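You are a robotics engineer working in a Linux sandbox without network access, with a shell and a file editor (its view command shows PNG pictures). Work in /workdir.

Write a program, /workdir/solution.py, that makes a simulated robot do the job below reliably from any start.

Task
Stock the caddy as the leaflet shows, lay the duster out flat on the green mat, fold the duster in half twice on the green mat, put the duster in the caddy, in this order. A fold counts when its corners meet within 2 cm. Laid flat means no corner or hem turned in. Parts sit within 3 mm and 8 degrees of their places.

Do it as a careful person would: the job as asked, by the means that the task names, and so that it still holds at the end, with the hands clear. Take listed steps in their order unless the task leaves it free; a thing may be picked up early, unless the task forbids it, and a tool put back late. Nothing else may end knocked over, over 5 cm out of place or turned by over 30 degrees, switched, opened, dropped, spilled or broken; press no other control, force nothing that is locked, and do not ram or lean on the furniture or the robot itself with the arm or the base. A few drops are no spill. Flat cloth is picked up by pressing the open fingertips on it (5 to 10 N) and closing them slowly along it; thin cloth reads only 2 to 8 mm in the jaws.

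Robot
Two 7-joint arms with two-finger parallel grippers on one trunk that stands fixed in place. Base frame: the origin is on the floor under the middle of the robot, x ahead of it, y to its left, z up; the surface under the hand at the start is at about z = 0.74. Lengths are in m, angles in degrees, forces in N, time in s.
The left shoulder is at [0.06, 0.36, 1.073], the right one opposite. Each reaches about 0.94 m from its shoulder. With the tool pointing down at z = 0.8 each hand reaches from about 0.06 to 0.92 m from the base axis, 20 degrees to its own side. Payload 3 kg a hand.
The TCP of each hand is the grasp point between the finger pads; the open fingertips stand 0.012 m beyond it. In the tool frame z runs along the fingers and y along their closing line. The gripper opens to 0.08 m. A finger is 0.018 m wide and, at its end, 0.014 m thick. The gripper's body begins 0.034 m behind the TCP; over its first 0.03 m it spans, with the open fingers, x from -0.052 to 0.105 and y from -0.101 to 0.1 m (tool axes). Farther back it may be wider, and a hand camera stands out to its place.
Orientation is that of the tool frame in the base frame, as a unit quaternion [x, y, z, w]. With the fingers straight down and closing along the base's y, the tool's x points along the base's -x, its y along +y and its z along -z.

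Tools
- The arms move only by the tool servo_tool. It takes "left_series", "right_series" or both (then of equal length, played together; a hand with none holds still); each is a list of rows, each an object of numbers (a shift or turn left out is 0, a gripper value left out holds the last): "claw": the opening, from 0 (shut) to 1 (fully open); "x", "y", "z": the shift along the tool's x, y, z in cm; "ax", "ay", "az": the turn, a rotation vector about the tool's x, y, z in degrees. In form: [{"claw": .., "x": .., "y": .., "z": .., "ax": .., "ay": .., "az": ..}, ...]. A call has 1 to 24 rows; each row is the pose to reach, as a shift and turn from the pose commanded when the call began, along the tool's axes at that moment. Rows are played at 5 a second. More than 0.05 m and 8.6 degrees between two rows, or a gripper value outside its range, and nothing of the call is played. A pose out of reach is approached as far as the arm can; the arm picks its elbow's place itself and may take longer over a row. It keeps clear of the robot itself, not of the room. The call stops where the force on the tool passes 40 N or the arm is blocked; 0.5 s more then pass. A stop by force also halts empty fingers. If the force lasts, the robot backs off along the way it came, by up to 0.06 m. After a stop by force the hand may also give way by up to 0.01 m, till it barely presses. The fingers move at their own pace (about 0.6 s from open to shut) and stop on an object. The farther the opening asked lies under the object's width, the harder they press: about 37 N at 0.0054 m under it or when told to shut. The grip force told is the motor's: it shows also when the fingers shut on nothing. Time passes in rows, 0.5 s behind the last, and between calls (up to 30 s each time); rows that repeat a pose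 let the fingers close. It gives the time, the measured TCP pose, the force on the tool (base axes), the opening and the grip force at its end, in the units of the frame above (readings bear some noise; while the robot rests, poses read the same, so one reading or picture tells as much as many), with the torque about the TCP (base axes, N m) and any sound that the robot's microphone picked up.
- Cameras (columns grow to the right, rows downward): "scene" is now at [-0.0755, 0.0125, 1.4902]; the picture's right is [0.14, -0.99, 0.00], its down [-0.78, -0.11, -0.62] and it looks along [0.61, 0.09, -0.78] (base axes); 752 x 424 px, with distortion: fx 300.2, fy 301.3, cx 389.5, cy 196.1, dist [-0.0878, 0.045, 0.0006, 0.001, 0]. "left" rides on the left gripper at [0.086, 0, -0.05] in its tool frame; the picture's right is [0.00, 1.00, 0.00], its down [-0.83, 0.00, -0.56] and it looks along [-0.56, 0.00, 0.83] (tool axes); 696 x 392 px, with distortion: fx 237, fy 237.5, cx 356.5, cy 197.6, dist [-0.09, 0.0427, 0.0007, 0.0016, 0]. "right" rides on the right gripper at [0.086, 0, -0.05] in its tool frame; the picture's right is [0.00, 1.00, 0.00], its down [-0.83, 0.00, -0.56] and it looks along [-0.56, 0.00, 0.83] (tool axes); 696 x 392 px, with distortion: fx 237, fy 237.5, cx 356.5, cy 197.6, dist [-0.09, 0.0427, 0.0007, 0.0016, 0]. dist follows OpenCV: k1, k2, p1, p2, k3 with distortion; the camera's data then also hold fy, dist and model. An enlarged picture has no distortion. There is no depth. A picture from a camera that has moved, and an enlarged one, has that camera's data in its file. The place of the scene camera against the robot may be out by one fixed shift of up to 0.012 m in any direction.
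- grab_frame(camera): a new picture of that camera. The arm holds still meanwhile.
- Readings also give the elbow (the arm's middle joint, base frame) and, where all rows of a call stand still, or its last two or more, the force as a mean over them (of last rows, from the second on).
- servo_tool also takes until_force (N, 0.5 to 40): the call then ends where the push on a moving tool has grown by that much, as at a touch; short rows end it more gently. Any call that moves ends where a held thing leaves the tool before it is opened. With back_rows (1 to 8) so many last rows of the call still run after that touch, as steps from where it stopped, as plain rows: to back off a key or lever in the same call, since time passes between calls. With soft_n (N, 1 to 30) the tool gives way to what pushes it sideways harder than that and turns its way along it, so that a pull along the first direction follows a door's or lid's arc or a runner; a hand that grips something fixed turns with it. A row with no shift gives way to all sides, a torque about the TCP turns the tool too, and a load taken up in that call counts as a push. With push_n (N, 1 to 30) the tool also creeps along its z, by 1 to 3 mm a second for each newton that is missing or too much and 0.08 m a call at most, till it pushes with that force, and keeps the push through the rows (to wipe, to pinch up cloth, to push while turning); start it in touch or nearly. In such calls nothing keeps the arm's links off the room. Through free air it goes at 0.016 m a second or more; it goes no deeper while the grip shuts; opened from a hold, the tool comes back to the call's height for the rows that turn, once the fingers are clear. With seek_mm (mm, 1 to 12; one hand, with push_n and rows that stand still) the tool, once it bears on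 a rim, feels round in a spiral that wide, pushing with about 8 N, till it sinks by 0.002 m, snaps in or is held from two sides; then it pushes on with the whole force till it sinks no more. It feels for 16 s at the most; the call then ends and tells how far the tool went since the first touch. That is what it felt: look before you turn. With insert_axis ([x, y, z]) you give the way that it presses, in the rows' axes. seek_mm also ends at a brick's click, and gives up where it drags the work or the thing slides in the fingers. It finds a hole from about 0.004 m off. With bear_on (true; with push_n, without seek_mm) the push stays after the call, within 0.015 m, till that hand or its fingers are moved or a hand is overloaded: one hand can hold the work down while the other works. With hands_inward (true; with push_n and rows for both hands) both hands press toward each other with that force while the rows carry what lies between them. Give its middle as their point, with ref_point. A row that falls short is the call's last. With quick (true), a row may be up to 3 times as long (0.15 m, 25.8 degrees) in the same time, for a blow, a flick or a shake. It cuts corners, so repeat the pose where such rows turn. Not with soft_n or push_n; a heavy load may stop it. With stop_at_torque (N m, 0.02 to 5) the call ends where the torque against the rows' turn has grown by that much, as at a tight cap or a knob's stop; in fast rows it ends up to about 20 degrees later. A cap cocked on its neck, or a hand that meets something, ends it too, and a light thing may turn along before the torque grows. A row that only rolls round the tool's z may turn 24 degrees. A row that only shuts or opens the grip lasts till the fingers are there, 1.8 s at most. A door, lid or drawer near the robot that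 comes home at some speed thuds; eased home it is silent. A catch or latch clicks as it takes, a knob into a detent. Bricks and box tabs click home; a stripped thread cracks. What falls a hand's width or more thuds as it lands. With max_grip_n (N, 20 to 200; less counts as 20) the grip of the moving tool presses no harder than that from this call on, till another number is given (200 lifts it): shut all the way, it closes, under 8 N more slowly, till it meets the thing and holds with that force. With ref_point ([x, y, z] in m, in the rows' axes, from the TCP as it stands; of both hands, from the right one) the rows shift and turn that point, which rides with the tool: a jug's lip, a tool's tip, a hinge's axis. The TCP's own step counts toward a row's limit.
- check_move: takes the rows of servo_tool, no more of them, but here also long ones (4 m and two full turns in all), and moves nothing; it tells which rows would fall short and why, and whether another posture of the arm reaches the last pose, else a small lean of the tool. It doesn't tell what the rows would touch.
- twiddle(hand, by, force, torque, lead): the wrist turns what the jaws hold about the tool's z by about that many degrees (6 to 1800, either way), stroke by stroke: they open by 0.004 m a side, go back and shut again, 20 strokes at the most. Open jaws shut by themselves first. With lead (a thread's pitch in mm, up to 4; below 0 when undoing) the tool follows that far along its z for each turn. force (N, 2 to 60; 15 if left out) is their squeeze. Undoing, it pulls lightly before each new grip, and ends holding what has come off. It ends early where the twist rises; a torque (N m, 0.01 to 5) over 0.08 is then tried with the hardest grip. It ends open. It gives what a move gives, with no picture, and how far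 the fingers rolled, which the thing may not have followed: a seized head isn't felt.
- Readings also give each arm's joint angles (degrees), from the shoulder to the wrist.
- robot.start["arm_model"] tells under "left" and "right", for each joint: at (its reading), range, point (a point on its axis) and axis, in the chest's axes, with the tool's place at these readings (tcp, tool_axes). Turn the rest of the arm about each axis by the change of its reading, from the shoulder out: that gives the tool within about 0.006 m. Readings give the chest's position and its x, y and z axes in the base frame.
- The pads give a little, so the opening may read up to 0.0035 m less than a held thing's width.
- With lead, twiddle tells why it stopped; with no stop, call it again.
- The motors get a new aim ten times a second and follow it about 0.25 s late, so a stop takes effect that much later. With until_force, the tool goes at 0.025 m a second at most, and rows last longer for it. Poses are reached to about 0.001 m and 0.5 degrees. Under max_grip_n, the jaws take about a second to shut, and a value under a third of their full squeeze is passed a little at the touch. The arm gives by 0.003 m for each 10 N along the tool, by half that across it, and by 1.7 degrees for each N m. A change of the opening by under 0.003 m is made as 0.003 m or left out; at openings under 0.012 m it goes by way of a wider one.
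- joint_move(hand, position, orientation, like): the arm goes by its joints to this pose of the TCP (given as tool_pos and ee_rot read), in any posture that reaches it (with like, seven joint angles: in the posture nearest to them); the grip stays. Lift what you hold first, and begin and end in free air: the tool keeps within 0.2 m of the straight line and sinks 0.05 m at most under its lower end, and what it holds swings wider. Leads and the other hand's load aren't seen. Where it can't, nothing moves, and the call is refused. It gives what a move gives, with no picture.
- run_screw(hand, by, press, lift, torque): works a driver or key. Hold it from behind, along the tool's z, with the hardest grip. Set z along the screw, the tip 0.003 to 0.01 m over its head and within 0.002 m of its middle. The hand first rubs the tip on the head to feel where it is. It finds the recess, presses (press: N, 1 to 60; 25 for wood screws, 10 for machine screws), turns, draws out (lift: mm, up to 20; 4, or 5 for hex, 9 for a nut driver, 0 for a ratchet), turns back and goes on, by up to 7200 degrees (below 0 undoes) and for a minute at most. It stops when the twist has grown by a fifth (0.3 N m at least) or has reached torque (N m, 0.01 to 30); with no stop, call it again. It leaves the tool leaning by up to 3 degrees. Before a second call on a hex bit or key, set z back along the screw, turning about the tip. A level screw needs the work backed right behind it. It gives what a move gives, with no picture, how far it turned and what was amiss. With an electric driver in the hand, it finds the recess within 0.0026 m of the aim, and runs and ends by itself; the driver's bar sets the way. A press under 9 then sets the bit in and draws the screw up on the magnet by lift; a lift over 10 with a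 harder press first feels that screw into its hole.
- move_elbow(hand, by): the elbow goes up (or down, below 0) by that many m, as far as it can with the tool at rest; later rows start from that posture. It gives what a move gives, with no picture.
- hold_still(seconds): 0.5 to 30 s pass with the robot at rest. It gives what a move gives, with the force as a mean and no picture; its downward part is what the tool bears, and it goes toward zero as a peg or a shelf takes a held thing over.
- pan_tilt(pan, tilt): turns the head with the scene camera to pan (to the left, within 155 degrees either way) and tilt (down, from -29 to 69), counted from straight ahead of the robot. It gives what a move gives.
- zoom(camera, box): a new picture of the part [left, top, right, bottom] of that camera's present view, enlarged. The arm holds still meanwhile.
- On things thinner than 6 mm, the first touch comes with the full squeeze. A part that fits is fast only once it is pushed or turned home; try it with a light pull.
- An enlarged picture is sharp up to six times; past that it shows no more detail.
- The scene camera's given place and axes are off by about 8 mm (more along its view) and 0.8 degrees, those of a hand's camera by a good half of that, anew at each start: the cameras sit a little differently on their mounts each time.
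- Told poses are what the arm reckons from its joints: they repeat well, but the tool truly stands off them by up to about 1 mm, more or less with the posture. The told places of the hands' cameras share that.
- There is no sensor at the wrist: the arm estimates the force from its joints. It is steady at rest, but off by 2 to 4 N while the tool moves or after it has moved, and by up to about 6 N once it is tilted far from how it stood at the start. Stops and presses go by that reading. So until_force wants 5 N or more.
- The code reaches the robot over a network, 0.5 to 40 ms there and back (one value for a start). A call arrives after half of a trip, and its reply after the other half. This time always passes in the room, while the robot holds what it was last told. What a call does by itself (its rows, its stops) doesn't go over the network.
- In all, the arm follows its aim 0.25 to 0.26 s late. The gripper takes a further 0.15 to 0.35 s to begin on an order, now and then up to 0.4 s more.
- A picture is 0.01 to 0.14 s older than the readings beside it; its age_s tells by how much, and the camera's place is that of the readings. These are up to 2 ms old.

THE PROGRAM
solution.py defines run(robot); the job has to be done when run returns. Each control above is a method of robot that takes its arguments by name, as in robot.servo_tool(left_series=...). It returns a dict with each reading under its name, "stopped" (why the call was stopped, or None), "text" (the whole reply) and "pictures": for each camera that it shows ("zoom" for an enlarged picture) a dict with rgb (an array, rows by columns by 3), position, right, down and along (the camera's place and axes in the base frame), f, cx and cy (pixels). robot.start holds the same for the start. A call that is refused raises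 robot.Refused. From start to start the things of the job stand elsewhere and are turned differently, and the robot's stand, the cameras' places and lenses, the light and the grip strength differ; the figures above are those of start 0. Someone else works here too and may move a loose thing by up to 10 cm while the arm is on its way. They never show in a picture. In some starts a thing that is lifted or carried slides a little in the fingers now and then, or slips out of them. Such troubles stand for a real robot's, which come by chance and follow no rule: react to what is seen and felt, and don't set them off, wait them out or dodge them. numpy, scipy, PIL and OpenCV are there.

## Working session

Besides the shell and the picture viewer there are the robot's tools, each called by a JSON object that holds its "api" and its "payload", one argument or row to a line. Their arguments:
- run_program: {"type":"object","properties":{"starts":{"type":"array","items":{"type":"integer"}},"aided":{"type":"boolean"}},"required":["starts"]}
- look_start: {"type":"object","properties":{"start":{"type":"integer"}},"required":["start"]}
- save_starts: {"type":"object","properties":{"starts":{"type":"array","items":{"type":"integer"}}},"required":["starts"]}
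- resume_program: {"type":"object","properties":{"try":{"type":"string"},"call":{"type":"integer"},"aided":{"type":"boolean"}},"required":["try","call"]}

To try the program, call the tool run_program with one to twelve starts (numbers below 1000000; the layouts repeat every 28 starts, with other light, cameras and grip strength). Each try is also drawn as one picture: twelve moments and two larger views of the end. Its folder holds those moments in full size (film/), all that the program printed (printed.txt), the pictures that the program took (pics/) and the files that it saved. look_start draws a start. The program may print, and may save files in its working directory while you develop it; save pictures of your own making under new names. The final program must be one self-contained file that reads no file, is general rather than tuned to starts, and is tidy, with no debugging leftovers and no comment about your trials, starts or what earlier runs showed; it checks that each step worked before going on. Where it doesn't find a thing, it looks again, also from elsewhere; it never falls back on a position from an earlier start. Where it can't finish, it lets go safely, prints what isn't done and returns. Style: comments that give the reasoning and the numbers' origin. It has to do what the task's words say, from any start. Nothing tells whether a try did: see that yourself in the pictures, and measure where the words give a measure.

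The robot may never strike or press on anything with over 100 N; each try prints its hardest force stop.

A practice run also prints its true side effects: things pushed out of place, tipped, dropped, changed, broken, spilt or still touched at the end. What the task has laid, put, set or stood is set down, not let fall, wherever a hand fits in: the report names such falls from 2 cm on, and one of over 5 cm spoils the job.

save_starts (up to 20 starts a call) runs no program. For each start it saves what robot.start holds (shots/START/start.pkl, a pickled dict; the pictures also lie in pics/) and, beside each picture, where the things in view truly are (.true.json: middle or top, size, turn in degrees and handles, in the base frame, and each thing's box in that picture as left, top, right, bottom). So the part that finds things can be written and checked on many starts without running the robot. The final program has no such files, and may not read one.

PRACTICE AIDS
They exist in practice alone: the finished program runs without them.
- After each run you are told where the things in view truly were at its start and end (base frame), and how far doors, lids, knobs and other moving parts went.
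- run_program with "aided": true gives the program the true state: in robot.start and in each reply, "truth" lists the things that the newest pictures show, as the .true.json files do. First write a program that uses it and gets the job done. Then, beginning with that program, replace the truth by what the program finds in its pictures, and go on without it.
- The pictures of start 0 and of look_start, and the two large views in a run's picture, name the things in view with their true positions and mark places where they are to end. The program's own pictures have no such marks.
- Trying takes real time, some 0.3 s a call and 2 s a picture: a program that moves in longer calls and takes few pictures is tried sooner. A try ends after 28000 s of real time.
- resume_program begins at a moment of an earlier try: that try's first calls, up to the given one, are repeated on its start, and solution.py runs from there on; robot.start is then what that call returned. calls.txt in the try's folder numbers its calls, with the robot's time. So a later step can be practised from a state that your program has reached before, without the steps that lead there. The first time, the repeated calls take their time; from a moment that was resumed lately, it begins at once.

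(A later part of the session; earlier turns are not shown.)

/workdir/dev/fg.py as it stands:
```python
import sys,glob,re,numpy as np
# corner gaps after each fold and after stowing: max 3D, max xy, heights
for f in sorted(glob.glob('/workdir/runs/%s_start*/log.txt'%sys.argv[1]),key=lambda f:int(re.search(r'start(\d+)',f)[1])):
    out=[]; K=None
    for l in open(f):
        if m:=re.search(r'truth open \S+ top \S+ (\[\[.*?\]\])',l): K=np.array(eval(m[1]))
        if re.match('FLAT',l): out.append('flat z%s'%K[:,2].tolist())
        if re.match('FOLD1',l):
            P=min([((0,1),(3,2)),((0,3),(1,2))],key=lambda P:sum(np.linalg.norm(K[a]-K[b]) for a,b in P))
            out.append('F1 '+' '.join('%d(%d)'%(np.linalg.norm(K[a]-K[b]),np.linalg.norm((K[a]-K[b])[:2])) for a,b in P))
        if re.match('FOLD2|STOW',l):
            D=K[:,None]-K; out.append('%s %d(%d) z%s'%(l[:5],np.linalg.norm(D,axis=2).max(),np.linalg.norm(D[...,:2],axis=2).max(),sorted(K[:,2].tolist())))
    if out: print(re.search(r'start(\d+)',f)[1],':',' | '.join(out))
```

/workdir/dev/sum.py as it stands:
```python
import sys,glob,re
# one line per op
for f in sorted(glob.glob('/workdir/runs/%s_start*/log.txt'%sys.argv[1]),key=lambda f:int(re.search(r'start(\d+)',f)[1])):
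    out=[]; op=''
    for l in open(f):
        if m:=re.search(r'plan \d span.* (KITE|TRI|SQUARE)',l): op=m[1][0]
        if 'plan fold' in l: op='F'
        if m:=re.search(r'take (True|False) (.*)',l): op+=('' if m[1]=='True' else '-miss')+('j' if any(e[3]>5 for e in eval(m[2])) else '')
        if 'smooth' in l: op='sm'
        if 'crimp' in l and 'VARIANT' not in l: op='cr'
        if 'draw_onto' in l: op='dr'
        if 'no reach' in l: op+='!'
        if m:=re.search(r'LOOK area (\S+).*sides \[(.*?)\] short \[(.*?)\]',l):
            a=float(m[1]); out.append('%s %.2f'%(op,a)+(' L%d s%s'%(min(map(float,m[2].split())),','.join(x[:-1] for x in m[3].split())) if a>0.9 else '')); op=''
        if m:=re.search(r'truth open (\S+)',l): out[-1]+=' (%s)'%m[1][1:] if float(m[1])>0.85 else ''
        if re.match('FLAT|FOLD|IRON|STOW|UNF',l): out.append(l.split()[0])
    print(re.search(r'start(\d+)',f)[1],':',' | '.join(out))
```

{"api": "run_program", "payload": {
  "starts": [0,1,2,4,5,7,9,11,14,15,20,23],
  "aided": true
}}

```text
start 0: the program ran to its end; ended at 852 s after 355 calls; force stops 1, the hardest at 40 N; side effects: none; picture: runs/071_start0/film.png
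truly, at the start (base frame, m): graphite tube middle [0.495, 0.454, 0.767], turned -4.0 degrees; brass slide middle [0.368, 0.49, 0.77], turned 4.0 degrees; fret oil bottle middle [0.646, 0.491, 0.777], turned -171.0 degrees; string wax stick middle [0.29, 0.421, 0.774], turned -73.0 degrees; guitar polish bottle middle [0.616, 0.416, 0.785], turned 46.0 degrees; soundhole humidifier middle [0.541, 0.492, 0.777], turned 73.0 degrees; duster middle [0.69, -0.06, 0.756], its own corners [[0.599, -0.012, 0.75], [0.599, -0.071, 0.744], [0.789, -0.057, 0.741], [0.726, 0.032, 0.745]], 31% lying open; green mat top [0.437, 0.017, 0.742], turned 90.0 degrees; caddy top [0.422, 0.323, 0.746], turned 90.0 degrees; burnt valve middle [0.585, -0.322, 0.829], turned -90.0 degrees; thumb nut middle [0.585, -0.36, 0.886], turned -90.0 degrees; retainer bar middle [0.585, -0.36, 0.874], turned -90.0 degrees; pickup cover middle [0.417, 0.668, 0.751], turned -90.0 degrees; amplifier chassis middle [0.62, -0.36, 0.815], turned -90.0 degrees; burnt valve middle [0.585, -0.398, 0.829], turned -90.0 degrees; black coil middle [0.389, 0.968, 0.746], turned -90.0 degrees
truly, at the end (base frame, m): graphite tube middle [0.495, 0.454, 0.767], turned -4.0 degrees; brass slide middle [0.368, 0.49, 0.77], turned 4.0 degrees; fret oil bottle middle [0.646, 0.491, 0.777], turned -171.0 degrees; string wax stick middle [0.29, 0.421, 0.774], turned -73.0 degrees; guitar polish bottle middle [0.616, 0.416, 0.785], turned 46.0 degrees; soundhole humidifier middle [0.541, 0.492, 0.777], turned 73.0 degrees; duster middle [0.417, 0.31, 0.75], its own corners [[0.361, 0.255, 0.759], [0.356, 0.25, 0.751], [0.355, 0.25, 0.747], [0.37, 0.265, 0.765]], 27% lying open; green mat top [0.437, 0.017, 0.742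], turned 90.0 degrees; caddy top [0.422, 0.323, 0.746], turned 90.0 degrees; small pickup ring middle [0.487, -0.85, 0.757], turned 0.0 degrees; caddy middle [0.447, 0.323, 0.755], turned -90.0 degrees; parts board middle [0.567, -0.85, 0.749], turned -90.0 degrees; scrap tray middle [0.487, -0.635, 0.756], turned -90.0 degrees; leaflet middle [0.787, 0.287, 0.873], turned -90.0 degrees

start 1: the program ran to its end; ended at 1589 s after 606 calls; force stops 5, the hardest at 40 N; side effects: none; picture: runs/071_start1/film.png
truly, at the start (base frame, m): graphite tube middle [0.34, 0.468, 0.767], turned 81.0 degrees; brass slide middle [0.287, 0.4, 0.77], turned -102.0 degrees; fret oil bottle middle [0.529, 0.477, 0.777], turned -50.0 degrees; string wax stick middle [0.43, 0.481, 0.774], turned 30.0 degrees; guitar polish bottle middle [0.617, 0.39, 0.785], turned 44.0 degrees; soundhole humidifier middle [0.582, 0.494, 0.777], turned -107.0 degrees; duster middle [0.75, -0.026, 0.756], its own corners [[0.706, 0.028, 0.741], [0.672, -0.032, 0.746], [0.851, -0.085, 0.741], [0.789, 0.06, 0.743]], 31% lying open; green mat top [0.437, 0.017, 0.742], turned 90.0 degrees; caddy top [0.422, 0.323, 0.746], turned 90.0 degrees; caddy middle [0.447, 0.323, 0.755], turned -90.0 degrees; pickup cover middle [0.417, 0.668, 0.751], turned -90.0 degrees; pole piece middle [0.547, 0.644, 0.76], turned -90.0 degrees; pole piece middle [0.547, 0.677, 0.76], turned -90.0 degrees; pole piece middle [0.597, 0.644, 0.76], turned -90.0 degrees; burnt valve middle [0.585, -0.322, 0.829], turned -90.0 degrees; pole piece middle [0.547, 0.71, 0.76], turned -90.0 degrees
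truly, at the end (base frame, m): graphite tube middle [0.34, 0.468, 0.767], turned 81.0 degrees; brass slide middle [0.287, 0.4, 0.77], turned -102.0 degrees; fret oil bottle middle [0.529, 0.477, 0.777], turned -50.0 degrees; string wax stick middle [0.43, 0.481, 0.774], turned 30.0 degrees; guitar polish bottle middle [0.617, 0.39, 0.785], turned 44.0 degrees; soundhole humidifier middle [0.582, 0.494, 0.777], turned -107.0 degrees; duster middle [0.425, 0.301, 0.75], its own corners [[0.49, 0.238, 0.75], [0.481, 0.269, 0.766], [0.485, 0.249, 0.754], [0.484, 0.245, 0.757]], 26% lying open; green mat top [0.437, 0.017, 0.742], turned 90.0 degrees; caddy top [0.422, 0.323, 0.746], turned 90.0 degrees; small pickup ring middle [0.487, -0.85, 0.757], turned 0.0 degrees; caddy middle [0.447, 0.323, 0.755], turned -90.0 degrees; parts board middle [0.567, -0.85, 0.749], turned -90.0 degrees; leaflet middle [0.786, 0.305, 0.873], turned -88.0 degrees; scrap tray middle [0.487, -0.635, 0.756], turned -90.0 degrees; pole piece middle [0.547, 0.644, 0.76], turned -90.0 degrees

start 2: the program ran to its end; ended at 637 s after 257 calls; force stops 2, the hardest at 40 N; side effects: none; picture: runs/071_start2/film.png
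truly, at the start (base frame, m): graphite tube middle [0.292, 0.54, 0.767], turned -44.0 degrees; brass slide middle [0.341, 0.575, 0.77], turned 46.0 degrees; fret oil bottle middle [0.555, 0.57, 0.777], turned -100.0 degrees; string wax stick middle [0.615, 0.42, 0.774], turned 86.0 degrees; guitar polish bottle middle [0.491, 0.599, 0.785], turned -91.0 degrees; soundhole humidifier middle [0.656, 0.535, 0.777], turned -101.0 degrees; duster middle [0.748, 0.074, 0.76], its own corners [[0.673, 0.127, 0.741], [0.677, 0.07, 0.744], [0.845, 0.007, 0.741], [0.813, 0.14, 0.743]], 29% lying open; green mat top [0.437, 0.117, 0.742], turned 90.0 degrees; caddy top [0.422, 0.423, 0.746], turned 90.0 degrees; caddy middle [0.447, 0.423, 0.755], turned -90.0 degrees; pickup cover middle [0.417, 0.768, 0.751], turned -90.0 degrees; pole piece middle [0.547, 0.744, 0.76], turned -90.0 degrees; pole piece middle [0.597, 0.744, 0.76], turned -90.0 degrees; pole piece middle [0.547, 0.777, 0.76], turned -90.0 degrees; burnt valve middle [0.585, -0.222, 0.829], turned -90.0 degrees; thumb nut middle [0.585, -0.26, 0.886], turned -90.0 degrees
truly, at the end (base frame, m): graphite tube middle [0.292, 0.54, 0.767], turned -44.0 degrees; brass slide middle [0.341, 0.575, 0.77], turned 46.0 degrees; fret oil bottle middle [0.555, 0.57, 0.777], turned -100.0 degrees; string wax stick middle [0.615, 0.42, 0.774], turned 86.0 degrees; guitar polish bottle middle [0.491, 0.599, 0.785], turned -91.0 degrees; soundhole humidifier middle [0.656, 0.535, 0.777], turned -101.0 degrees; duster middle [0.423, 0.389, 0.751], its own corners [[0.365, 0.351, 0.758], [0.376, 0.334, 0.773], [0.368, 0.327, 0.767], [0.369, 0.325, 0.764]], 26% lying open; green mat top [0.437, 0.117, 0.742], turned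 90.0 degrees; caddy top [0.422, 0.423, 0.746], turned 90.0 degrees; caddy middle [0.447, 0.423, 0.755], turned -90.0 degrees; small pickup ring middle [0.487, -0.75, 0.757], turned 0.0 degrees; parts board middle [0.567, -0.75, 0.749], turned -90.0 degrees; leaflet middle [0.789, 0.393, 0.873], turned -92.0 degrees

start 4: the program ran to its end; ended at 934 s after 364 calls; force stops 3, the hardest at 40 N; side effects: none; picture: runs/071_start4/film.png
truly, at the start (base frame, m): graphite tube middle [0.631, 0.032, 0.767], turned -47.0 degrees; brass slide middle [0.606, -0.001, 0.77], turned -146.0 degrees; fret oil bottle middle [0.832, -0.066, 0.777], turned 44.0 degrees; string wax stick middle [0.717, 0.066, 0.774], turned -88.0 degrees; guitar polish bottle middle [0.793, 0.003, 0.785], turned 98.0 degrees; soundhole humidifier middle [0.817, -0.27, 0.777], turned 14.0 degrees; duster middle [0.606, -0.615, 0.755], its own corners [[0.597, -0.523, 0.741], [0.53, -0.555, 0.751], [0.644, -0.711, 0.741], [0.686, -0.566, 0.743]], 35% lying open; green mat top [0.462, -0.368, 0.742], turned 45.0 degrees; caddy top [0.668, -0.141, 0.746], turned 45.0 degrees; caddy middle [0.686, -0.158, 0.755], turned -135.0 degrees; pickup cover middle [0.909, 0.107, 0.751], turned -135.0 degrees; burnt valve middle [0.327, -0.712, 0.829], turned -135.0 degrees; thumb nut middle [0.301, -0.739, 0.886], turned -135.0 degrees; retainer bar middle [0.3, -0.739, 0.874], turned -135.0 degrees; pole piece middle [0.984, -0.002, 0.76], turned -135.0 degrees; pole piece middle [1.007, 0.021, 0.76], turned -135.0 degrees
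truly, at the end (base frame, m): graphite tube middle [0.631, 0.032, 0.767], turned -47.0 degrees; brass slide middle [0.606, -0.001, 0.77], turned -146.0 degrees; fret oil bottle middle [0.832, -0.066, 0.777], turned 44.0 degrees; string wax stick middle [0.717, 0.066, 0.774], turned -88.0 degrees; guitar polish bottle middle [0.793, 0.003, 0.785], turned 98.0 degrees; soundhole humidifier middle [0.817, -0.27, 0.777], turned 14.0 degrees; duster middle [0.661, -0.138, 0.752], its own corners [[0.671, -0.213, 0.761], [0.652, -0.224, 0.757], [0.648, -0.209, 0.776], [0.672, -0.216, 0.757]], 26% lying open; green mat top [0.462, -0.368, 0.742], turned 45.0 degrees; caddy top [0.694, -0.121, 0.746], turned 41.0 degrees; leaflet middle [0.37, -0.993, 0.882], turned -135.0 degrees; burnt valve middle [0.274, -0.766, 0.829], turned -135.0 degrees; amplifier chassis middle [0.325, -0.764, 0.815], turned -135.0 degrees; caddy middle [0.71, -0.14, 0.755], turned -139.0 degrees; valve holder middle [0.143, -0.97, 0.752], turned -135.0 degrees; pickup cover middle [0.909, 0.107, 0.751], turned -135.0 degrees; pole piece middle [0.984, -0.002, 0.76], turned -135.0 degrees

start 5: the program ran to its end; ended at 709 s after 290 calls; force stops 2, the hardest at 40 N; side effects: none; picture: runs/071_start5/film.png
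truly, at the start (base frame, m): graphite tube middle [0.637, 0.48, 0.767], turned -71.0 degrees; brass slide middle [0.49, 0.474, 0.77], turned -140.0 degrees; fret oil bottle middle [0.626, 0.355, 0.777], turned 111.0 degrees; string wax stick middle [0.275, 0.37, 0.774], turned 50.0 degrees; guitar polish bottle middle [0.411, 0.468, 0.785], turned -171.0 degrees; soundhole humidifier middle [0.637, 0.427, 0.777], turned -179.0 degrees; duster middle [0.684, -0.017, 0.754], its own corners [[0.626, 0.032, 0.741], [0.588, -0.039, 0.751], [0.789, -0.014, 0.741], [0.694, 0.076, 0.743]], 34% lying open; green mat top [0.437, 0.017, 0.742], turned 90.0 degrees; caddy top [0.422, 0.323, 0.746], turned 90.0 degrees; pickup cover middle [0.417, 0.668, 0.751], turned -90.0 degrees; black coil middle [0.389, 0.968, 0.746], turned -90.0 degrees; pole piece middle [0.547, 0.743, 0.76], turned -90.0 degrees; pole piece middle [0.547, 0.71, 0.76], turned -90.0 degrees; pole piece middle [0.547, 0.677, 0.76], turned -90.0 degrees; leaflet middle [0.793, 0.302, 0.873], turned -90.0 degrees; pole piece middle [0.547, 0.644, 0.76], turned -90.0 degrees
truly, at the end (base frame, m): graphite tube middle [0.637, 0.48, 0.767], turned -71.0 degrees; brass slide middle [0.49, 0.474, 0.77], turned -140.0 degrees; fret oil bottle middle [0.626, 0.355, 0.777], turned 111.0 degrees; string wax stick middle [0.275, 0.37, 0.774], turned 50.0 degrees; guitar polish bottle middle [0.411, 0.468, 0.785], turned -171.0 degrees; soundhole humidifier middle [0.637, 0.427, 0.777], turned -179.0 degrees; duster middle [0.421, 0.3, 0.75], its own corners [[0.363, 0.241, 0.756], [0.375, 0.228, 0.758], [0.377, 0.225, 0.754], [0.373, 0.264, 0.767]], 28% lying open; green mat top [0.437, 0.017, 0.742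], turned 90.0 degrees; caddy top [0.422, 0.323, 0.746], turned 90.0 degrees; small pickup ring middle [0.487, -0.85, 0.757], turned 0.0 degrees; caddy middle [0.447, 0.323, 0.755], turned -90.0 degrees; parts board middle [0.567, -0.85, 0.749], turned -90.0 degrees; pole piece middle [0.547, 0.644, 0.76], turned -90.0 degrees; pickup cover middle [0.417, 0.668, 0.751], turned -90.0 degrees; scrap tray middle [0.487, -0.635, 0.756], turned -90.0 degrees; pole piece middle [0.597, 0.644, 0.76], turned -90.0 degrees

start 7: the program ran to its end; ended at 623 s after 248 calls; force stops 0; side effects: none; picture: runs/071_start7/film.png
truly, at the start (base frame, m): graphite tube middle [0.416, 0.451, 0.767], turned 87.0 degrees; brass slide middle [0.343, 0.46, 0.77], turned 114.0 degrees; fret oil bottle middle [0.488, 0.495, 0.777], turned -86.0 degrees; string wax stick middle [0.54, 0.474, 0.774], turned 119.0 degrees; guitar polish bottle middle [0.399, 0.494, 0.785], turned -89.0 degrees; soundhole humidifier middle [0.616, 0.476, 0.777], turned -87.0 degrees; duster middle [0.778, -0.019, 0.756], its own corners [[0.716, 0.052, 0.743], [0.693, -0.016, 0.745], [0.875, -0.045, 0.741], [0.8, 0.076, 0.742]], 33% lying open; green mat top [0.487, 0.017, 0.742], turned 90.0 degrees; caddy top [0.472, 0.323, 0.746], turned 90.0 degrees; pickup cover middle [0.467, 0.668, 0.751], turned -90.0 degrees; pole piece middle [0.597, 0.644, 0.76], turned -90.0 degrees; pole piece middle [0.597, 0.677, 0.76], turned -90.0 degrees; caddy middle [0.497, 0.323, 0.755], turned -90.0 degrees; pole piece middle [0.647, 0.644, 0.76], turned -90.0 degrees; pole piece middle [0.597, 0.71, 0.76], turned -90.0 degrees; pole piece middle [0.647, 0.677, 0.76], turned -90.0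 degrees
truly, at the end (base frame, m): graphite tube middle [0.416, 0.451, 0.767], turned 87.0 degrees; brass slide middle [0.343, 0.46, 0.77], turned 114.0 degrees; fret oil bottle middle [0.488, 0.495, 0.777], turned -86.0 degrees; string wax stick middle [0.54, 0.474, 0.774], turned 119.0 degrees; guitar polish bottle middle [0.399, 0.494, 0.785], turned -89.0 degrees; soundhole humidifier middle [0.616, 0.476, 0.777], turned -87.0 degrees; duster middle [0.473, 0.308, 0.751], its own corners [[0.422, 0.251, 0.761], [0.418, 0.248, 0.757], [0.423, 0.235, 0.756], [0.431, 0.269, 0.765]], 25% lying open; green mat top [0.487, 0.017, 0.742], turned 90.0 degrees; caddy top [0.472, 0.323, 0.746], turned 90.0 degrees; caddy middle [0.497, 0.323, 0.755], turned -90.0 degrees; small pickup ring middle [0.537, -0.85, 0.757], turned 0.0 degrees; parts board middle [0.617, -0.85, 0.749], turned -90.0 degrees; pole piece middle [0.597, 0.644, 0.76], turned -90.0 degrees; pickup cover middle [0.467, 0.668, 0.751], turned -90.0 degrees; pole piece middle [0.647, 0.644, 0.76], turned -90.0 degrees; pole piece middle [0.597, 0.677, 0.76], turned -90.0 degrees

start 9: the program ran to its end; ended at 1015 s after 408 calls; force stops 3, the hardest at 40 N; side effects: none; picture: runs/071_start9/film.png
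truly, at the start (base frame, m): graphite tube middle [0.325, 0.472, 0.767], turned -47.0 degrees; brass slide middle [0.285, 0.327, 0.77], turned 140.0 degrees; fret oil bottle middle [0.392, 0.514, 0.777], turned -164.0 degrees; string wax stick middle [0.55, 0.465, 0.774], turned -121.0 degrees; guitar polish bottle middle [0.605, 0.498, 0.785], turned -97.0 degrees; soundhole humidifier middle [0.627, 0.339, 0.777], turned -127.0 degrees; duster middle [0.694, 0.008, 0.755], its own corners [[0.612, 0.078, 0.755], [0.611, 0.015, 0.746], [0.778, -0.025, 0.741], [0.695, 0.099, 0.749]], 33% lying open; green mat top [0.437, 0.017, 0.742], turned 90.0 degrees; caddy top [0.422, 0.323, 0.746], turned 90.0 degrees; caddy middle [0.447, 0.323, 0.755], turned -90.0 degrees; pole piece middle [0.547, 0.644, 0.76], turned -90.0 degrees; pole piece middle [0.597, 0.644, 0.76], turned -90.0 degrees; pickup cover middle [0.417, 0.668, 0.751], turned -90.0 degrees; pole piece middle [0.547, 0.677, 0.76], turned -90.0 degrees; pole piece middle [0.597, 0.677, 0.76], turned -90.0 degrees; pole piece middle [0.547, 0.71, 0.76], turned -90.0 degrees
truly, at the end (base frame, m): graphite tube middle [0.325, 0.472, 0.767], turned -47.0 degrees; brass slide middle [0.285, 0.327, 0.77], turned 140.0 degrees; fret oil bottle middle [0.392, 0.514, 0.777], turned -164.0 degrees; string wax stick middle [0.55, 0.465, 0.774], turned -121.0 degrees; guitar polish bottle middle [0.605, 0.498, 0.785], turned -97.0 degrees; soundhole humidifier middle [0.627, 0.339, 0.777], turned -127.0 degrees; duster middle [0.414, 0.315, 0.749], its own corners [[0.46, 0.257, 0.759], [0.46, 0.248, 0.751], [0.46, 0.245, 0.75], [0.467, 0.251, 0.747]], 26% lying open; green mat top [0.437, 0.017, 0.742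], turned 90.0 degrees; caddy top [0.422, 0.323, 0.746], turned 90.0 degrees; small pickup ring middle [0.487, -0.85, 0.757], turned 0.0 degrees; caddy middle [0.447, 0.323, 0.755], turned -90.0 degrees; parts board middle [0.567, -0.85, 0.749], turned -90.0 degrees; scrap tray middle [0.487, -0.635, 0.756], turned -90.0 degrees; leaflet middle [0.788, 0.31, 0.873], turned -90.0 degrees

start 11: the program ran to its end; ended at 1591 s after 589 calls; force stops 3, the hardest at 40 N; side effects: none; picture: runs/071_start11/film.png
truly, at the start (base frame, m): graphite tube middle [0.457, 0.592, 0.767], turned 80.0 degrees; brass slide middle [0.348, 0.562, 0.77], turned -138.0 degrees; fret oil bottle middle [0.286, 0.496, 0.777], turned 31.0 degrees; string wax stick middle [0.522, 0.576, 0.774], turned 78.0 degrees; guitar polish bottle middle [0.612, 0.502, 0.785], turned 2.0 degrees; soundhole humidifier middle [0.592, 0.591, 0.777], turned 84.0 degrees; duster middle [0.734, 0.07, 0.756], its own corners [[0.685, 0.096, 0.741], [0.635, 0.05, 0.753], [0.829, 0.048, 0.743], [0.755, 0.165, 0.742]], 34% lying open; green mat top [0.437, 0.117, 0.742], turned 90.0 degrees; caddy top [0.422, 0.423, 0.746], turned 90.0 degrees; caddy middle [0.447, 0.423, 0.755], turned -90.0 degrees; burnt valve middle [0.585, -0.222, 0.829], turned -90.0 degrees; thumb nut middle [0.585, -0.26, 0.886], turned -90.0 degrees; retainer bar middle [0.585, -0.26, 0.874], turned -90.0 degrees; pickup cover middle [0.417, 0.768, 0.751], turned -90.0 degrees; pole piece middle [0.547, 0.744, 0.76], turned -90.0 degrees; burnt valve middle [0.585, -0.298, 0.829], turned -90.0 degrees
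truly, at the end (base frame, m): graphite tube middle [0.457, 0.592, 0.767], turned 80.0 degrees; brass slide middle [0.348, 0.562, 0.77], turned -138.0 degrees; fret oil bottle middle [0.286, 0.496, 0.777], turned 31.0 degrees; string wax stick middle [0.522, 0.576, 0.774], turned 78.0 degrees; guitar polish bottle middle [0.612, 0.502, 0.785], turned 2.0 degrees; soundhole humidifier middle [0.592, 0.591, 0.777], turned 84.0 degrees; duster middle [0.434, 0.11, 0.743], its own corners [[0.581, 0.209, 0.743], [0.34, 0.249, 0.744], [0.285, 0.01, 0.743], [0.529, -0.03, 0.753]], 100% lying open; green mat top [0.437, 0.117, 0.742], turned 90.0 degrees; caddy top [0.422, 0.423, 0.746], turned 90.0 degrees; small pickup ring middle [0.487, -0.75, 0.757], turned 0.0 degrees; parts board middle [0.567, -0.75, 0.749], turned -90.0 degrees; caddy middle [0.447, 0.423, 0.755], turned -90.0 degrees
the duster won't lie flat

start 14: the program ran to its end; ended at 1085 s after 425 calls; force stops 2, the hardest at 40 N; side effects: none; picture: runs/071_start14/film.png
truly, at the start (base frame, m): graphite tube middle [0.66, 0.592, 0.767], turned -173.0 degrees; brass slide middle [0.458, 0.623, 0.77], turned -165.0 degrees; fret oil bottle middle [0.521, 0.616, 0.777], turned 9.0 degrees; string wax stick middle [0.66, 0.635, 0.774], turned -116.0 degrees; guitar polish bottle middle [0.664, 0.446, 0.785], turned -166.0 degrees; soundhole humidifier middle [0.707, 0.603, 0.777], turned 29.0 degrees; duster middle [0.775, 0.093, 0.754], its own corners [[0.725, 0.155, 0.741], [0.673, 0.104, 0.752], [0.881, 0.059, 0.741], [0.804, 0.184, 0.742]], 36% lying open; green mat top [0.487, 0.167, 0.742], turned 90.0 degrees; caddy top [0.472, 0.473, 0.746], turned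 90.0 degrees; thumb nut middle [0.635, -0.21, 0.886], turned -90.0 degrees; burnt valve middle [0.635, -0.172, 0.829], turned -90.0 degrees; retainer bar middle [0.635, -0.21, 0.874], turned -90.0 degrees; burnt valve middle [0.635, -0.248, 0.829], turned -90.0 degrees; pickup cover middle [0.467, 0.818, 0.751], turned -90.0 degrees; amplifier chassis middle [0.67, -0.21, 0.815], turned -90.0 degrees
truly, at the end (base frame, m): graphite tube middle [0.66, 0.592, 0.767], turned -173.0 degrees; brass slide middle [0.471, 0.709, 0.77], turned -150.0 degrees; fret oil bottle middle [0.53, 0.704, 0.777], turned 11.0 degrees; string wax stick middle [0.66, 0.635, 0.774], turned -116.0 degrees; guitar polish bottle middle [0.664, 0.446, 0.785], turned -166.0 degrees; soundhole humidifier middle [0.707, 0.603, 0.777], turned 29.0 degrees; duster middle [0.475, 0.444, 0.749], its own corners [[0.527, 0.397, 0.758], [0.528, 0.379, 0.744], [0.529, 0.375, 0.744], [0.521, 0.42, 0.765]], 22% lying open; green mat top [0.487, 0.167, 0.742], turned 90.0 degrees; caddy top [0.486, 0.59, 0.746], turned 84.0 degrees; caddy middle [0.511, 0.587, 0.755], turned -96.0 degrees; small pickup ring middle [0.537, -0.7, 0.757], turned 0.0 degrees; leaflet middle [0.841, 0.46, 0.873], turned -90.0 degrees; parts board middle [0.617, -0.7, 0.749], turned -90.0 degrees

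start 15: the program ran to its end; ended at 773 s after 315 calls; force stops 2, the hardest at 40 N; side effects: none; picture: runs/071_start15/film.png
truly, at the start (base frame, m): graphite tube middle [0.338, 0.555, 0.767], turned -62.0 degrees; brass slide middle [0.554, 0.639, 0.77], turned 101.0 degrees; fret oil bottle middle [0.416, 0.612, 0.777], turned -14.0 degrees; string wax stick middle [0.702, 0.552, 0.774], turned 74.0 degrees; guitar polish bottle middle [0.604, 0.636, 0.785], turned 71.0 degrees; soundhole humidifier middle [0.68, 0.453, 0.777], turned 178.0 degrees; duster middle [0.795, 0.123, 0.756], its own corners [[0.753, 0.192, 0.741], [0.712, 0.139, 0.75], [0.892, 0.085, 0.741], [0.846, 0.201, 0.744]], 30% lying open; green mat top [0.487, 0.167, 0.742], turned 90.0 degrees; caddy top [0.472, 0.473, 0.746], turned 90.0 degrees; caddy middle [0.497, 0.473, 0.755], turned -90.0 degrees; pickup cover middle [0.467, 0.818, 0.751], turned -90.0 degrees; pole piece middle [0.597, 0.794, 0.76], turned -90.0 degrees; thumb nut middle [0.635, -0.21, 0.886], turned -90.0 degrees; burnt valve middle [0.635, -0.172, 0.829], turned -90.0 degrees; retainer bar middle [0.635, -0.21, 0.874], turned -90.0 degrees; pole piece middle [0.597, 0.827, 0.76], turned -90.0 degrees
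truly, at the end (base frame, m): graphite tube middle [0.338, 0.555, 0.767], turned -62.0 degrees; brass slide middle [0.554, 0.639, 0.77], turned 101.0 degrees; fret oil bottle middle [0.416, 0.612, 0.777], turned -14.0 degrees; string wax stick middle [0.702, 0.552, 0.774], turned 74.0 degrees; guitar polish bottle middle [0.604, 0.636, 0.785], turned 71.0 degrees; soundhole humidifier middle [0.68, 0.453, 0.777], turned 178.0 degrees; duster middle [0.47, 0.461, 0.751], its own corners [[0.519, 0.407, 0.754], [0.526, 0.389, 0.749], [0.528, 0.383, 0.747], [0.489, 0.437, 0.762]], 28% lying open; green mat top [0.487, 0.167, 0.742], turned 90.0 degrees; caddy top [0.472, 0.473, 0.746], turned 90.0 degrees; caddy middle [0.497, 0.473, 0.755], turned -90.0 degrees; small pickup ring middle [0.537, -0.7, 0.757], turned 0.0 degrees; leaflet middle [0.85, 0.447, 0.873], turned -90.0 degrees; parts board middle [0.617, -0.7, 0.749], turned -90.0 degrees

start 20: the program ran to its end; ended at 596 s after 246 calls; force stops 2, the hardest at 40 N; side effects: none; picture: runs/071_start20/film.png
truly, at the start (base frame, m): graphite tube middle [0.635, 0.532, 0.767], turned 176.0 degrees; brass slide middle [0.371, 0.584, 0.77], turned 89.0 degrees; fret oil bottle middle [0.437, 0.58, 0.777], turned -27.0 degrees; string wax stick middle [0.308, 0.571, 0.774], turned 111.0 degrees; guitar polish bottle middle [0.531, 0.57, 0.785], turned 85.0 degrees; soundhole humidifier middle [0.644, 0.583, 0.777], turned 3.0 degrees; duster middle [0.72, 0.078, 0.755], its own corners [[0.651, 0.129, 0.744], [0.623, 0.054, 0.747], [0.816, 0.08, 0.742], [0.71, 0.166, 0.743]], 33% lying open; green mat top [0.437, 0.117, 0.742], turned 90.0 degrees; caddy top [0.422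, 0.423, 0.746], turned 90.0 degrees; caddy middle [0.447, 0.423, 0.755], turned -90.0 degrees; pole piece middle [0.547, 0.744, 0.76], turned -90.0 degrees; pickup cover middle [0.417, 0.768, 0.751], turned -90.0 degrees; burnt valve middle [0.585, -0.222, 0.829], turned -90.0 degrees; pole piece middle [0.597, 0.744, 0.76], turned -90.0 degrees; pole piece middle [0.547, 0.777, 0.76], turned -90.0 degrees; thumb nut middle [0.585, -0.26, 0.886], turned -90.0 degrees
truly, at the end (base frame, m): graphite tube middle [0.635, 0.532, 0.767], turned 176.0 degrees; brass slide middle [0.371, 0.584, 0.77], turned 89.0 degrees; fret oil bottle middle [0.437, 0.58, 0.777], turned -27.0 degrees; string wax stick middle [0.308, 0.571, 0.774], turned 111.0 degrees; guitar polish bottle middle [0.531, 0.57, 0.785], turned 85.0 degrees; soundhole humidifier middle [0.644, 0.583, 0.777], turned 3.0 degrees; duster middle [0.418, 0.404, 0.749], its own corners [[0.471, 0.339, 0.757], [0.471, 0.337, 0.755], [0.474, 0.336, 0.747], [0.476, 0.352, 0.755]], 26% lying open; green mat top [0.437, 0.117, 0.742], turned 90.0 degrees; caddy top [0.422, 0.423, 0.746], turned 90.0 degrees; caddy middle [0.447, 0.423, 0.755], turned -90.0 degrees; small pickup ring middle [0.487, -0.75, 0.757], turned 0.0 degrees; parts board middle [0.567, -0.75, 0.749], turned -90.0 degrees; leaflet middle [0.798, 0.389, 0.873], turned -90.0 degrees

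start 23: the program ran to its end; ended at 978 s after 324 calls; force stops 7, the hardest at 47 N; side effects: none; picture: runs/071_start23/film.png
truly, at the start (base frame, m): graphite tube middle [0.289, 0.598, 0.767], turned -177.0 degrees; brass slide middle [0.329, 0.693, 0.77], turned 158.0 degrees; fret oil bottle middle [0.489, 0.727, 0.777], turned 28.0 degrees; string wax stick middle [0.622, 0.563, 0.774], turned -96.0 degrees; guitar polish bottle middle [0.629, 0.677, 0.785], turned -176.0 degrees; soundhole humidifier middle [0.606, 0.618, 0.777], turned -70.0 degrees; duster middle [0.696, 0.164, 0.755], its own corners [[0.643, 0.24, 0.741], [0.604, 0.177, 0.747], [0.795, 0.106, 0.741], [0.738, 0.237, 0.742]], 29% lying open; green mat top [0.437, 0.217, 0.742], turned 90.0 degrees; caddy top [0.422, 0.523, 0.746], turned 90.0 degrees; thumb nut middle [0.585, -0.16, 0.886], turned -90.0 degrees; retainer bar middle [0.585, -0.16, 0.874], turned -90.0 degrees; burnt valve middle [0.585, -0.122, 0.829], turned -90.0 degrees; burnt valve middle [0.585, -0.198, 0.829], turned -90.0 degrees; amplifier chassis middle [0.62, -0.16, 0.815], turned -90.0 degrees; pickup cover middle [0.417, 0.868, 0.751], turned -90.0 degrees
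truly, at the end (base frame, m): graphite tube middle [0.289, 0.598, 0.767], turned -177.0 degrees; brass slide middle [0.329, 0.693, 0.77], turned 158.0 degrees; fret oil bottle middle [0.489, 0.727, 0.777], turned 28.0 degrees; string wax stick middle [0.622, 0.563, 0.774], turned -96.0 degrees; guitar polish bottle middle [0.629, 0.677, 0.785], turned -176.0 degrees; soundhole humidifier middle [0.606, 0.618, 0.777], turned -70.0 degrees; duster middle [0.523, 0.197, 0.747], its own corners [[0.451, 0.117, 0.743], [0.453, 0.348, 0.759], [0.445, 0.11, 0.751], [0.664, 0.121, 0.747]], 45% lying open; green mat top [0.437, 0.217, 0.742], turned 90.0 degrees; caddy top [0.422, 0.523, 0.746], turned 90.0 degrees; small pickup ring middle [0.487, -0.65, 0.757], turned 0.0 degrees; caddy middle [0.447, 0.523, 0.755], turned -90.0 degrees; burnt valve middle [0.585, -0.122, 0.829], turned -90.0 degrees; parts board middle [0.567, -0.65, 0.749], turned -90.0 degrees; thumb nut middle [0.585, -0.16, 0.886], turned -90.0 degrees
the duster won't lie flat
```

```bash
cd /workdir; python3 dev/sum.py 071; python3 dev/fg.py 071; python3 dev/fo.py 071
```

```text
0 :  0.33 | K-missj 0.33 | K-missj 0.34 | K-missj 0.35 | Kj 0.53 | T 0.51 | S-missj 0.50 | S 0.88 | sm 1.03 L252 s14,5,4,10 (.97) | sm 1.03 L252 s14,4,4,9 (.98) | Sj 1.05 L255 s2,2,11,4 (.0) | sm 1.05 L255 s2,2,5,4 (.0) | dr 1.05 L253 s2,2,4,4 (.0) | cr 1.03 L254 s6,5,11,9 (.99) | sm 1.04 L255 s6,5,8,7 (.99) | FLAT | F 0.53 | FOLD1 | F 0.26 | FOLD2 | j 0.27 | STOWED
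1 :  0.32 | Kj 0.47 | Tj 0.54 | S 1.00 L244 s13,5,0,7 (.94) | sm 1.00 L244 s5,0,0,6 (.95) | sm 1.01 L247 s5,0,0,6 (.95) | cr 1.01 L248 s8,5,11,7 (.96) | sm 1.04 L252 s7,5,14,6 (.97) | S 1.01 L250 s5,8,8,10 (.97) | sm 1.04 L252 s5,8,8,7 (.98) | cr 1.01 L250 s6,15,13,14 (.97) | sm 1.04 L253 s5,12,8,8 (.98) | sm 1.03 L251 s6,12,8,8 (.98) | Sj 0.39 | T 0.33 | T 0.40 | S 0.79 | S 1.00 L247 s10,5,12,3 (.95) | sm 1.02 L249 s9,5,8,2 (.97) | dr 1.02 L251 s11,4,7,3 (.97) | S 1.01 L249 s3,9,4,11 (.95) | sm 1.02 L250 s3,4,4,6 (.96) | cr 1.01 L250 s3,7,5,5 (.96) | FLAT | F 0.52 | FOLD1 | F 0.26 | FOLD2 |  0.28 | STOWED
2 :  0.29 | K 0.48 | T 0.53 | Sj 0.50 | S 0.82 | S 1.01 L250 s1,5,7,6 (.96) | dr 1.02 L247 s1,6,4,7 (.97) | cr 1.02 L253 s3,4,9,12 (.97) | sm 1.03 L253 s2,5,9,3 (.98) | FLAT | F 0.53 | FOLD1 | F 0.27 | FOLD2 |  0.29 | STOWED
4 :  0.35 | K 0.57 | T 0.43 | Sj 0.71 | Sj 0.53 | Sj 0.80 | Sj 0.98 L237 s5,3,3,3 (.93) | sm 0.99 L244 s5,3,4,3 (.94) | sm 0.99 L245 s5,3,3,3 (.95) | S 1.01 L250 s5,11,1,1 (.97) | sm 1.02 L250 s4,3,0,0 (.97) | cr 1.02 L248 s8,9,10,3 (.97) | sm 1.02 L248 s8,3,5,3 (.98) | FLAT | F 0.53 | FOLD1 | F 0.28 | FOLD2 |  0.30 | STOWED
5 :  0.34 | K 0.60 | T 0.56 | S 1.02 L252 s2,9,2,6 (.98) | sm 1.03 L251 s1,7,1,5 (.98) | cr 1.03 L250 s7,12,3,11 (.98) | sm 1.04 L251 s6,11,3,8 (.99) | S 1.03 L250 s8,6,5,2 (.99) | cr 1.03 L251 s8,9,9,2 (.99) | sm 1.04 L252 s9,9,6,2 (.99) | FLAT | F 0.52 | FOLD1 | F 0.27 | FOLD2 | j 0.29 | STOWED
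7 :  0.34 | K 0.39 | Tj 0.63 | S 1.02 L245 s4,2,2,1 (.97) | dr 1.01 L242 s3,2,2,2 (.97) | S 1.01 L249 s2,3,0,1 (.96) | cr 1.01 L247 s4,7,9,4 (.96) | sm 1.03 L252 s3,7,7,3 (.98) | FLAT | F 0.52 | FOLD1 | F 0.26 | FOLD2 | j 0.27 | STOWED
9 :  0.34 | Kj 0.58 | T 0.51 | S 0.86 | sm 1.02 L248 s4,1,4,2 (.97) | S 1.02 L247 s1,0,1,6 (.96) | cr 1.03 L251 s6,1,2,15 (.97) | sm 1.04 L253 s5,1,1,12 (.98) | S 1.02 L247 s2,15,9,4 (.97) | sm 1.04 L253 s1,7,5,4 (.98) | cr 0.99 L245 s12,13,17,15 (.94) | sm 1.03 L251 s6,7,6,7 (.97) | FLAT | F-missj 1.00 L238 s8,9,7,8 (.94) | F 0.52 | FOLD1 | F 0.27 | FOLD2 |  0.27 | STOWED
11 :  0.35 | K 0.57 | T-missj 0.57 | Tj 0.58 | S 0.87 | sm 1.02 L248 s2,9,1,9 (.97) | dr 1.03 L251 s1,9,1,7 (.97) | dr 1.02 L250 s1,9,1,7 (.97) | cr 1.03 L253 s8,12,1,16 (.98) | sm 1.04 L254 s7,9,1,9 (.99) | sm 1.04 L254 s7,9,1,8 (.99) | S 1.04 L252 s8,6,5,3 (.99) | dr 1.04 L254 s8,5,5,3 (.99) | cr 1.04 L256 s9,8,8,11 (.99) | sm 1.05 L256 s5,8,8,9 (.0) | S-missj 1.05 L256 s5,8,8,9 (.0) | Sj 1.05 L256 s3,7,8,5 (.0) | cr 1.05 L255 s3,9,10,15 (.99) | sm 1.05 L255 s2,9,9,13 (.0) | S-missj 1.05 L255 s2,8,9,13 (.0) | S-missj 1.05 L255 s2,9,9,13 (.0) | S-missj 1.05 L255 s2,9,9,13 (.0) | S 1.05 L257 s12,7,12,5 (.99) | sm 1.05 L256 s10,7,10,5 (.0) | sm 1.05 L257 s10,7,9,4 (.0) | S-missj 1.05 L257 s9,7,9,4 (.0) | S 1.05 L256 s2,9,5,11 (.0) | sm 1.06 L256 s2,4,5,3 (.0) | cr 1.04 L255 s3,9,10,16 (.99) | sm 1.05 L255 s2,8,6,16 (.0) | S-missj 1.05 L255 s2,9,6,17 (.0) | UNFINISHED
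14 :  0.38 | K 0.49 | T 0.53 | S-missj 0.53 | S-missj 0.52 | Sj 0.87 | sm 1.00 L245 s2,10,25,9 (.95) | sm! 1.02 L253 s2,4,10,8 (.97) | sm! 1.02 L252 s2,4,10,8 (.97) | S 1.02 L246 s5,4,4,22 (.96) | sm 1.04 L252 s5,3,2,24 (.99) | Sj 1.01 L251 s6,1,29,2 (.96) | sm! 1.01 L251 s6,0,29,2 (.96) | S 1.02 L250 s4,4,4,24 (.96) | sm 1.02 L252 s2,3,3,28 (.97) | S 1.00 L243 s4,0,2,26 (.94) | sm 1.03 L250 s2,0,3,6 (.96) | cr 1.02 L249 s2,4,3,12 (.95) | sm 1.03 L249 s1,4,3,7 (.96) | FLAT | F 0.52 | FOLD1 | F 0.26 | FOLD2 |  0.23 | STOWED
15 :  0.30 | Kj 0.38 | T 0.53 | S 0.95 L232 s11,11,1,9 (.9) | sm 0.96 L233 s10,8,0,6 (.91) | S 1.01 L248 s3,10,7,2 (.95) | sm 1.00 L246 s2,8,6,2 (.95) | Sj 1.01 L246 s6,4,3,9 (.95) | sm 1.00 L245 s6,4,1,4 (.97) | cr 1.02 L248 s2,9,2,12 (.98) | sm 1.02 L249 s2,9,1,7 (.98) | dr 1.02 L248 s2,8,1,7 (.98) | FLAT | F 0.52 | FOLD1 | F 0.27 | FOLD2 | j 0.29 | STOWED
20 :  0.34 | K 0.57 | T 0.50 | Sj 0.55 | S 0.89 | sm 1.03 L251 s4,8,5,6 (.98) | dr 1.03 L248 s3,9,3,5 (.98) | cr 1.05 L252 s0,7,6,8 (.98) | FLAT | F 0.53 | FOLD1 | F 0.27 | FOLD2 | j 0.28 | STOWED
23 :  0.30 | K 0.55 | Tj 0.50 | S-missj 0.46 | Sj 0.46 | S 0.46 | Tj 0.46 | S-missj 0.46 | S-missj 0.46 | S-missj 0.46 | S-missj 0.46 | S-missj 0.46 | S-missj 0.46 | S-missj 0.46 | T 0.48 | UNFINISHED
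0 : flat z[3, 4, 3, 9] | F1 6(4) 3(3) | FOLD2 23(16) z[4, 8, 15, 22] | STOWE 27(21) z[7, 11, 19, 25]
1 : flat z[6, 10, 13, 11] | F1 15(12) 20(4) | FOLD2 33(21) z[6, 13, 14, 31] | STOWE 36(32) z[10, 14, 17, 26]
2 : flat z[3, 7, 7, 3] | F1 6(4) 7(5) | FOLD2 18(11) z[5, 11, 20, 22] | STOWE 26(26) z[18, 24, 27, 33]
4 : flat z[5, 9, 11, 3] | F1 16(16) 26(25) | FOLD2 33(33) z[3, 11, 12, 14] | STOWE 31(25) z[17, 17, 21, 36]
5 : flat z[6, 6, 3, 11] | F1 11(9) 7(5) | FOLD2 33(25) z[5, 11, 17, 27] | STOWE 41(39) z[14, 16, 18, 27]
7 : flat z[10, 9, 3, 7] | F1 10(1) 3(2) | FOLD2 33(30) z[10, 12, 22, 27] | STOWE 36(34) z[16, 17, 21, 25]
9 : flat z[3, 17, 3, 4] | F1 19(14) 9(9) | FOLD2 101(100) z[3, 6, 10, 15] | STOWE 15(12) z[7, 10, 11, 19]
14 : flat z[13, 7, 3, 14] | F1 20(16) 5(5) | FOLD2 38(32) z[7, 7, 22, 28] | STOWE 50(45) z[4, 4, 18, 25]
15 : flat z[10, 3, 6, 8] | F1 14(2) 11(10) | FOLD2 43(38) z[3, 6, 12, 24] | STOWE 68(66) z[7, 9, 14, 22]
20 : flat z[4, 6, 3, 3] | F1 4(4) 6(4) | FOLD2 13(5) z[3, 7, 15, 16] | STOWE 18(16) z[7, 15, 15, 17]
  0 F1 (0,2) (-4,1) | F2 (0,0,z4) (0,1,z8) (2,-2,z15) (11,10,z22) S[127 126 131 124] | St(x,y) (1,0,z11) (6,5,z19) (15,15,z25) u[1 0] v[0 1]
  1 F1 (4,11) (4,0) | F2 (0,0,z6) (4,11,z14) (4,2,z13) (8,20,z31) S[126 124 130 128] | St(x,y) (-6,7,z17) (-5,11,z14) (-9,31,z26) u[-1  0] v[0 1]
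  2 F1 (-2,-4) (-4,0) | F2 (0,0,z5) (0,-4,z11) (0,0,z20) (4,5,z22) S[129 128 132 133] | St(x,y) (-1,2,z27) (7,9,z33) (-4,26,z18) u[1 0] v[0 1]
  4 F1 (21,-15) (-5,-15) | F2 (0,0,z3) (20,-16,z12) (-6,4,z11) (-2,7,z14) S[126 132 145 129] | St(x,y) (-13,8,z36) (9,20,z17) (6,21,z21) u[ 0 -1] v[-1  0]
  5 F1 (-3,3) (-9,0) | F2 (0,0,z5) (-3,2,z11) (-12,5,z17) (3,24,z27) S[132 128 128 129] | St(x,y) (-2,3,z18) (-13,16,z16) (-3,39,z27) u[1 0] v[0 1]
  7 F1 (-1,-1) (0,0) | F2 (0,0,z10) (-1,-1,z12) (5,0,z22) (17,22,z27) S[126 128 130 128] | St(x,y) (-5,13,z17) (-1,16,z21) (8,34,z25) u[1 0] v[0 1]
  9 F1 (1,-9) (-3,-13) | F2 (0,0,z3) (2,-9,z6) (5,-3,z10) (27,89,z15) S[128 134 132 127] | St(x,y) (-7,-6,z10) (-7,-3,z11) (-7,6,z19) u[-1  0] v[0 1]
 14 F1 (1,4) (-10,12) | F2 (0,0,z7) (1,2,z7) (3,4,z22) (12,29,z28) S[126 125 133 129] | St(x,y) (-1,4,z4) (-2,22,z18) (-8,45,z25) u[-1  0] v[0 1]
 15 F1 (-1,10) (-1,-1) | F2 (0,0,z3) (0,8,z6) (5,19,z12) (15,35,z24) S[125 131 132 127] | St(x,y) (-2,6,z9) (-9,24,z14) (-39,54,z22) u[-1  0] v[0 1]
 20 F1 (1,4) (-1,-4) | F2 (0,0,z3) (1,2,z7) (0,4,z15) (1,5,z16) S[131 128 130 127] | St(x,y) (-3,1,z15) (-3,3,z17) (2,16,z15) u[-1  0] v[0 1]
```

```bash
cd /workdir; python3 dev/zv.py 210 -4: 071_start0 071_start1 071_start2 071_start4 071_start5 071_start7 071_start9 071_start14 071_start15 071_start20; grep -n "call.*|" runs/071_start14/log.txt | cut -c1-250 | tail -12;  grep -n "call.*|" runs/071_start4/log.txt | cut -c1-250 | tail -8
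```

```text
42:   call 112 servo_tool | stopped in row 13 (right hand): the force on the tool changed by as much as was asked; the commanded pose now lies on the row's line, as far along as  [('left', [-158.0, 135.0, 310.0], [2.0, -3.0, -0.0]), ('right', [-158.0
99:   call 335 servo_tool | stopped in row 5 (left hand): the force on the tool passed its limit at 40 N (the readings are from after the stop); the commanded pose is now the mea [('left', [-97.0, -96.0, 16.0], [2.0, -1.0, 1.0])]
128:   call 419 servo_tool | stopped in row 8 (left hand): the force on the tool passed its limit at 40 N (the readings are from after the stop); the commanded pose is now the mea [('left', [-13.0, 310.0, 42.0], [1.0, -1.0, 3.0])]
45:   call 102 servo_tool | left hand out of reach, approached as far as the arm can: row 3 (row 3: the arm would meet the other arm; short by 0.013 m and 0.0 degrees) [('left', [-114.0, -6.0, 147.0], [1.0, 0.0, -2.0]), ('right', [95.0, -71.0, 151.0]
54:   call 121 servo_tool | stopped in row 4 (right hand): the held thing left the tool; the commanded pose is now the measured one [('left', [-87.0, 164.0, 64.0], [1.0, -1.0, 0.0]), ('right', [121.0, 122.0, 64.0], [2.0, -1.0, -0.0])]
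63:   call 146 servo_tool | stopped in row 9 (left hand): the force on the tool changed by as much as was asked; the commanded pose now lies on the row's line, as far along as th [('left', [-65.0, 201.0, 311.0], [2.0, -1.0, -1.0]), ('right', [138.0, 
73:   call 178 servo_tool | left hand out of reach, approached as far as the arm can: row 4 (row 4: the arm would meet the other arm; short by 0.01 m and 0.0 degrees) [('left', [-130.0, -105.0, 100.0], [1.0, -1.0, 0.0]), ('right', [72.0, -151.0, 111.
88:   call 244 servo_tool | stopped in row 6 (left hand): the force on the tool changed by as much as was asked; the commanded pose now lies on the row's line, as far along as th [('left', [-76.0, 204.0, 311.0], [3.0, -1.0, -0.0]), ('right', [149.0, 
97:   call 276 servo_tool | stopped in row 1 (right hand): the force on the tool passed its limit at 40 N (the readings are from after the stop); the commanded pose is now the me [('right', [83.0, -118.0, 16.0], [-0.0, -0.0, 1.0])]
100:   call 288 servo_tool | stopped in row 3 (right hand): the force on the tool passed its limit at 40 N (the readings are from after the stop); the commanded pose is now the me [('right', [-98.0, 132.0, 16.0], [1.0, -2.0, 2.0])]
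109:   call 317 servo_tool | stopped in row 3 (right hand): the force on the tool passed its limit at 40 N (the readings are from after the stop); the commanded pose is now the me [('right', [94.0, -4.0, 16.0], [-3.0, -2.0, 13.0])]
```

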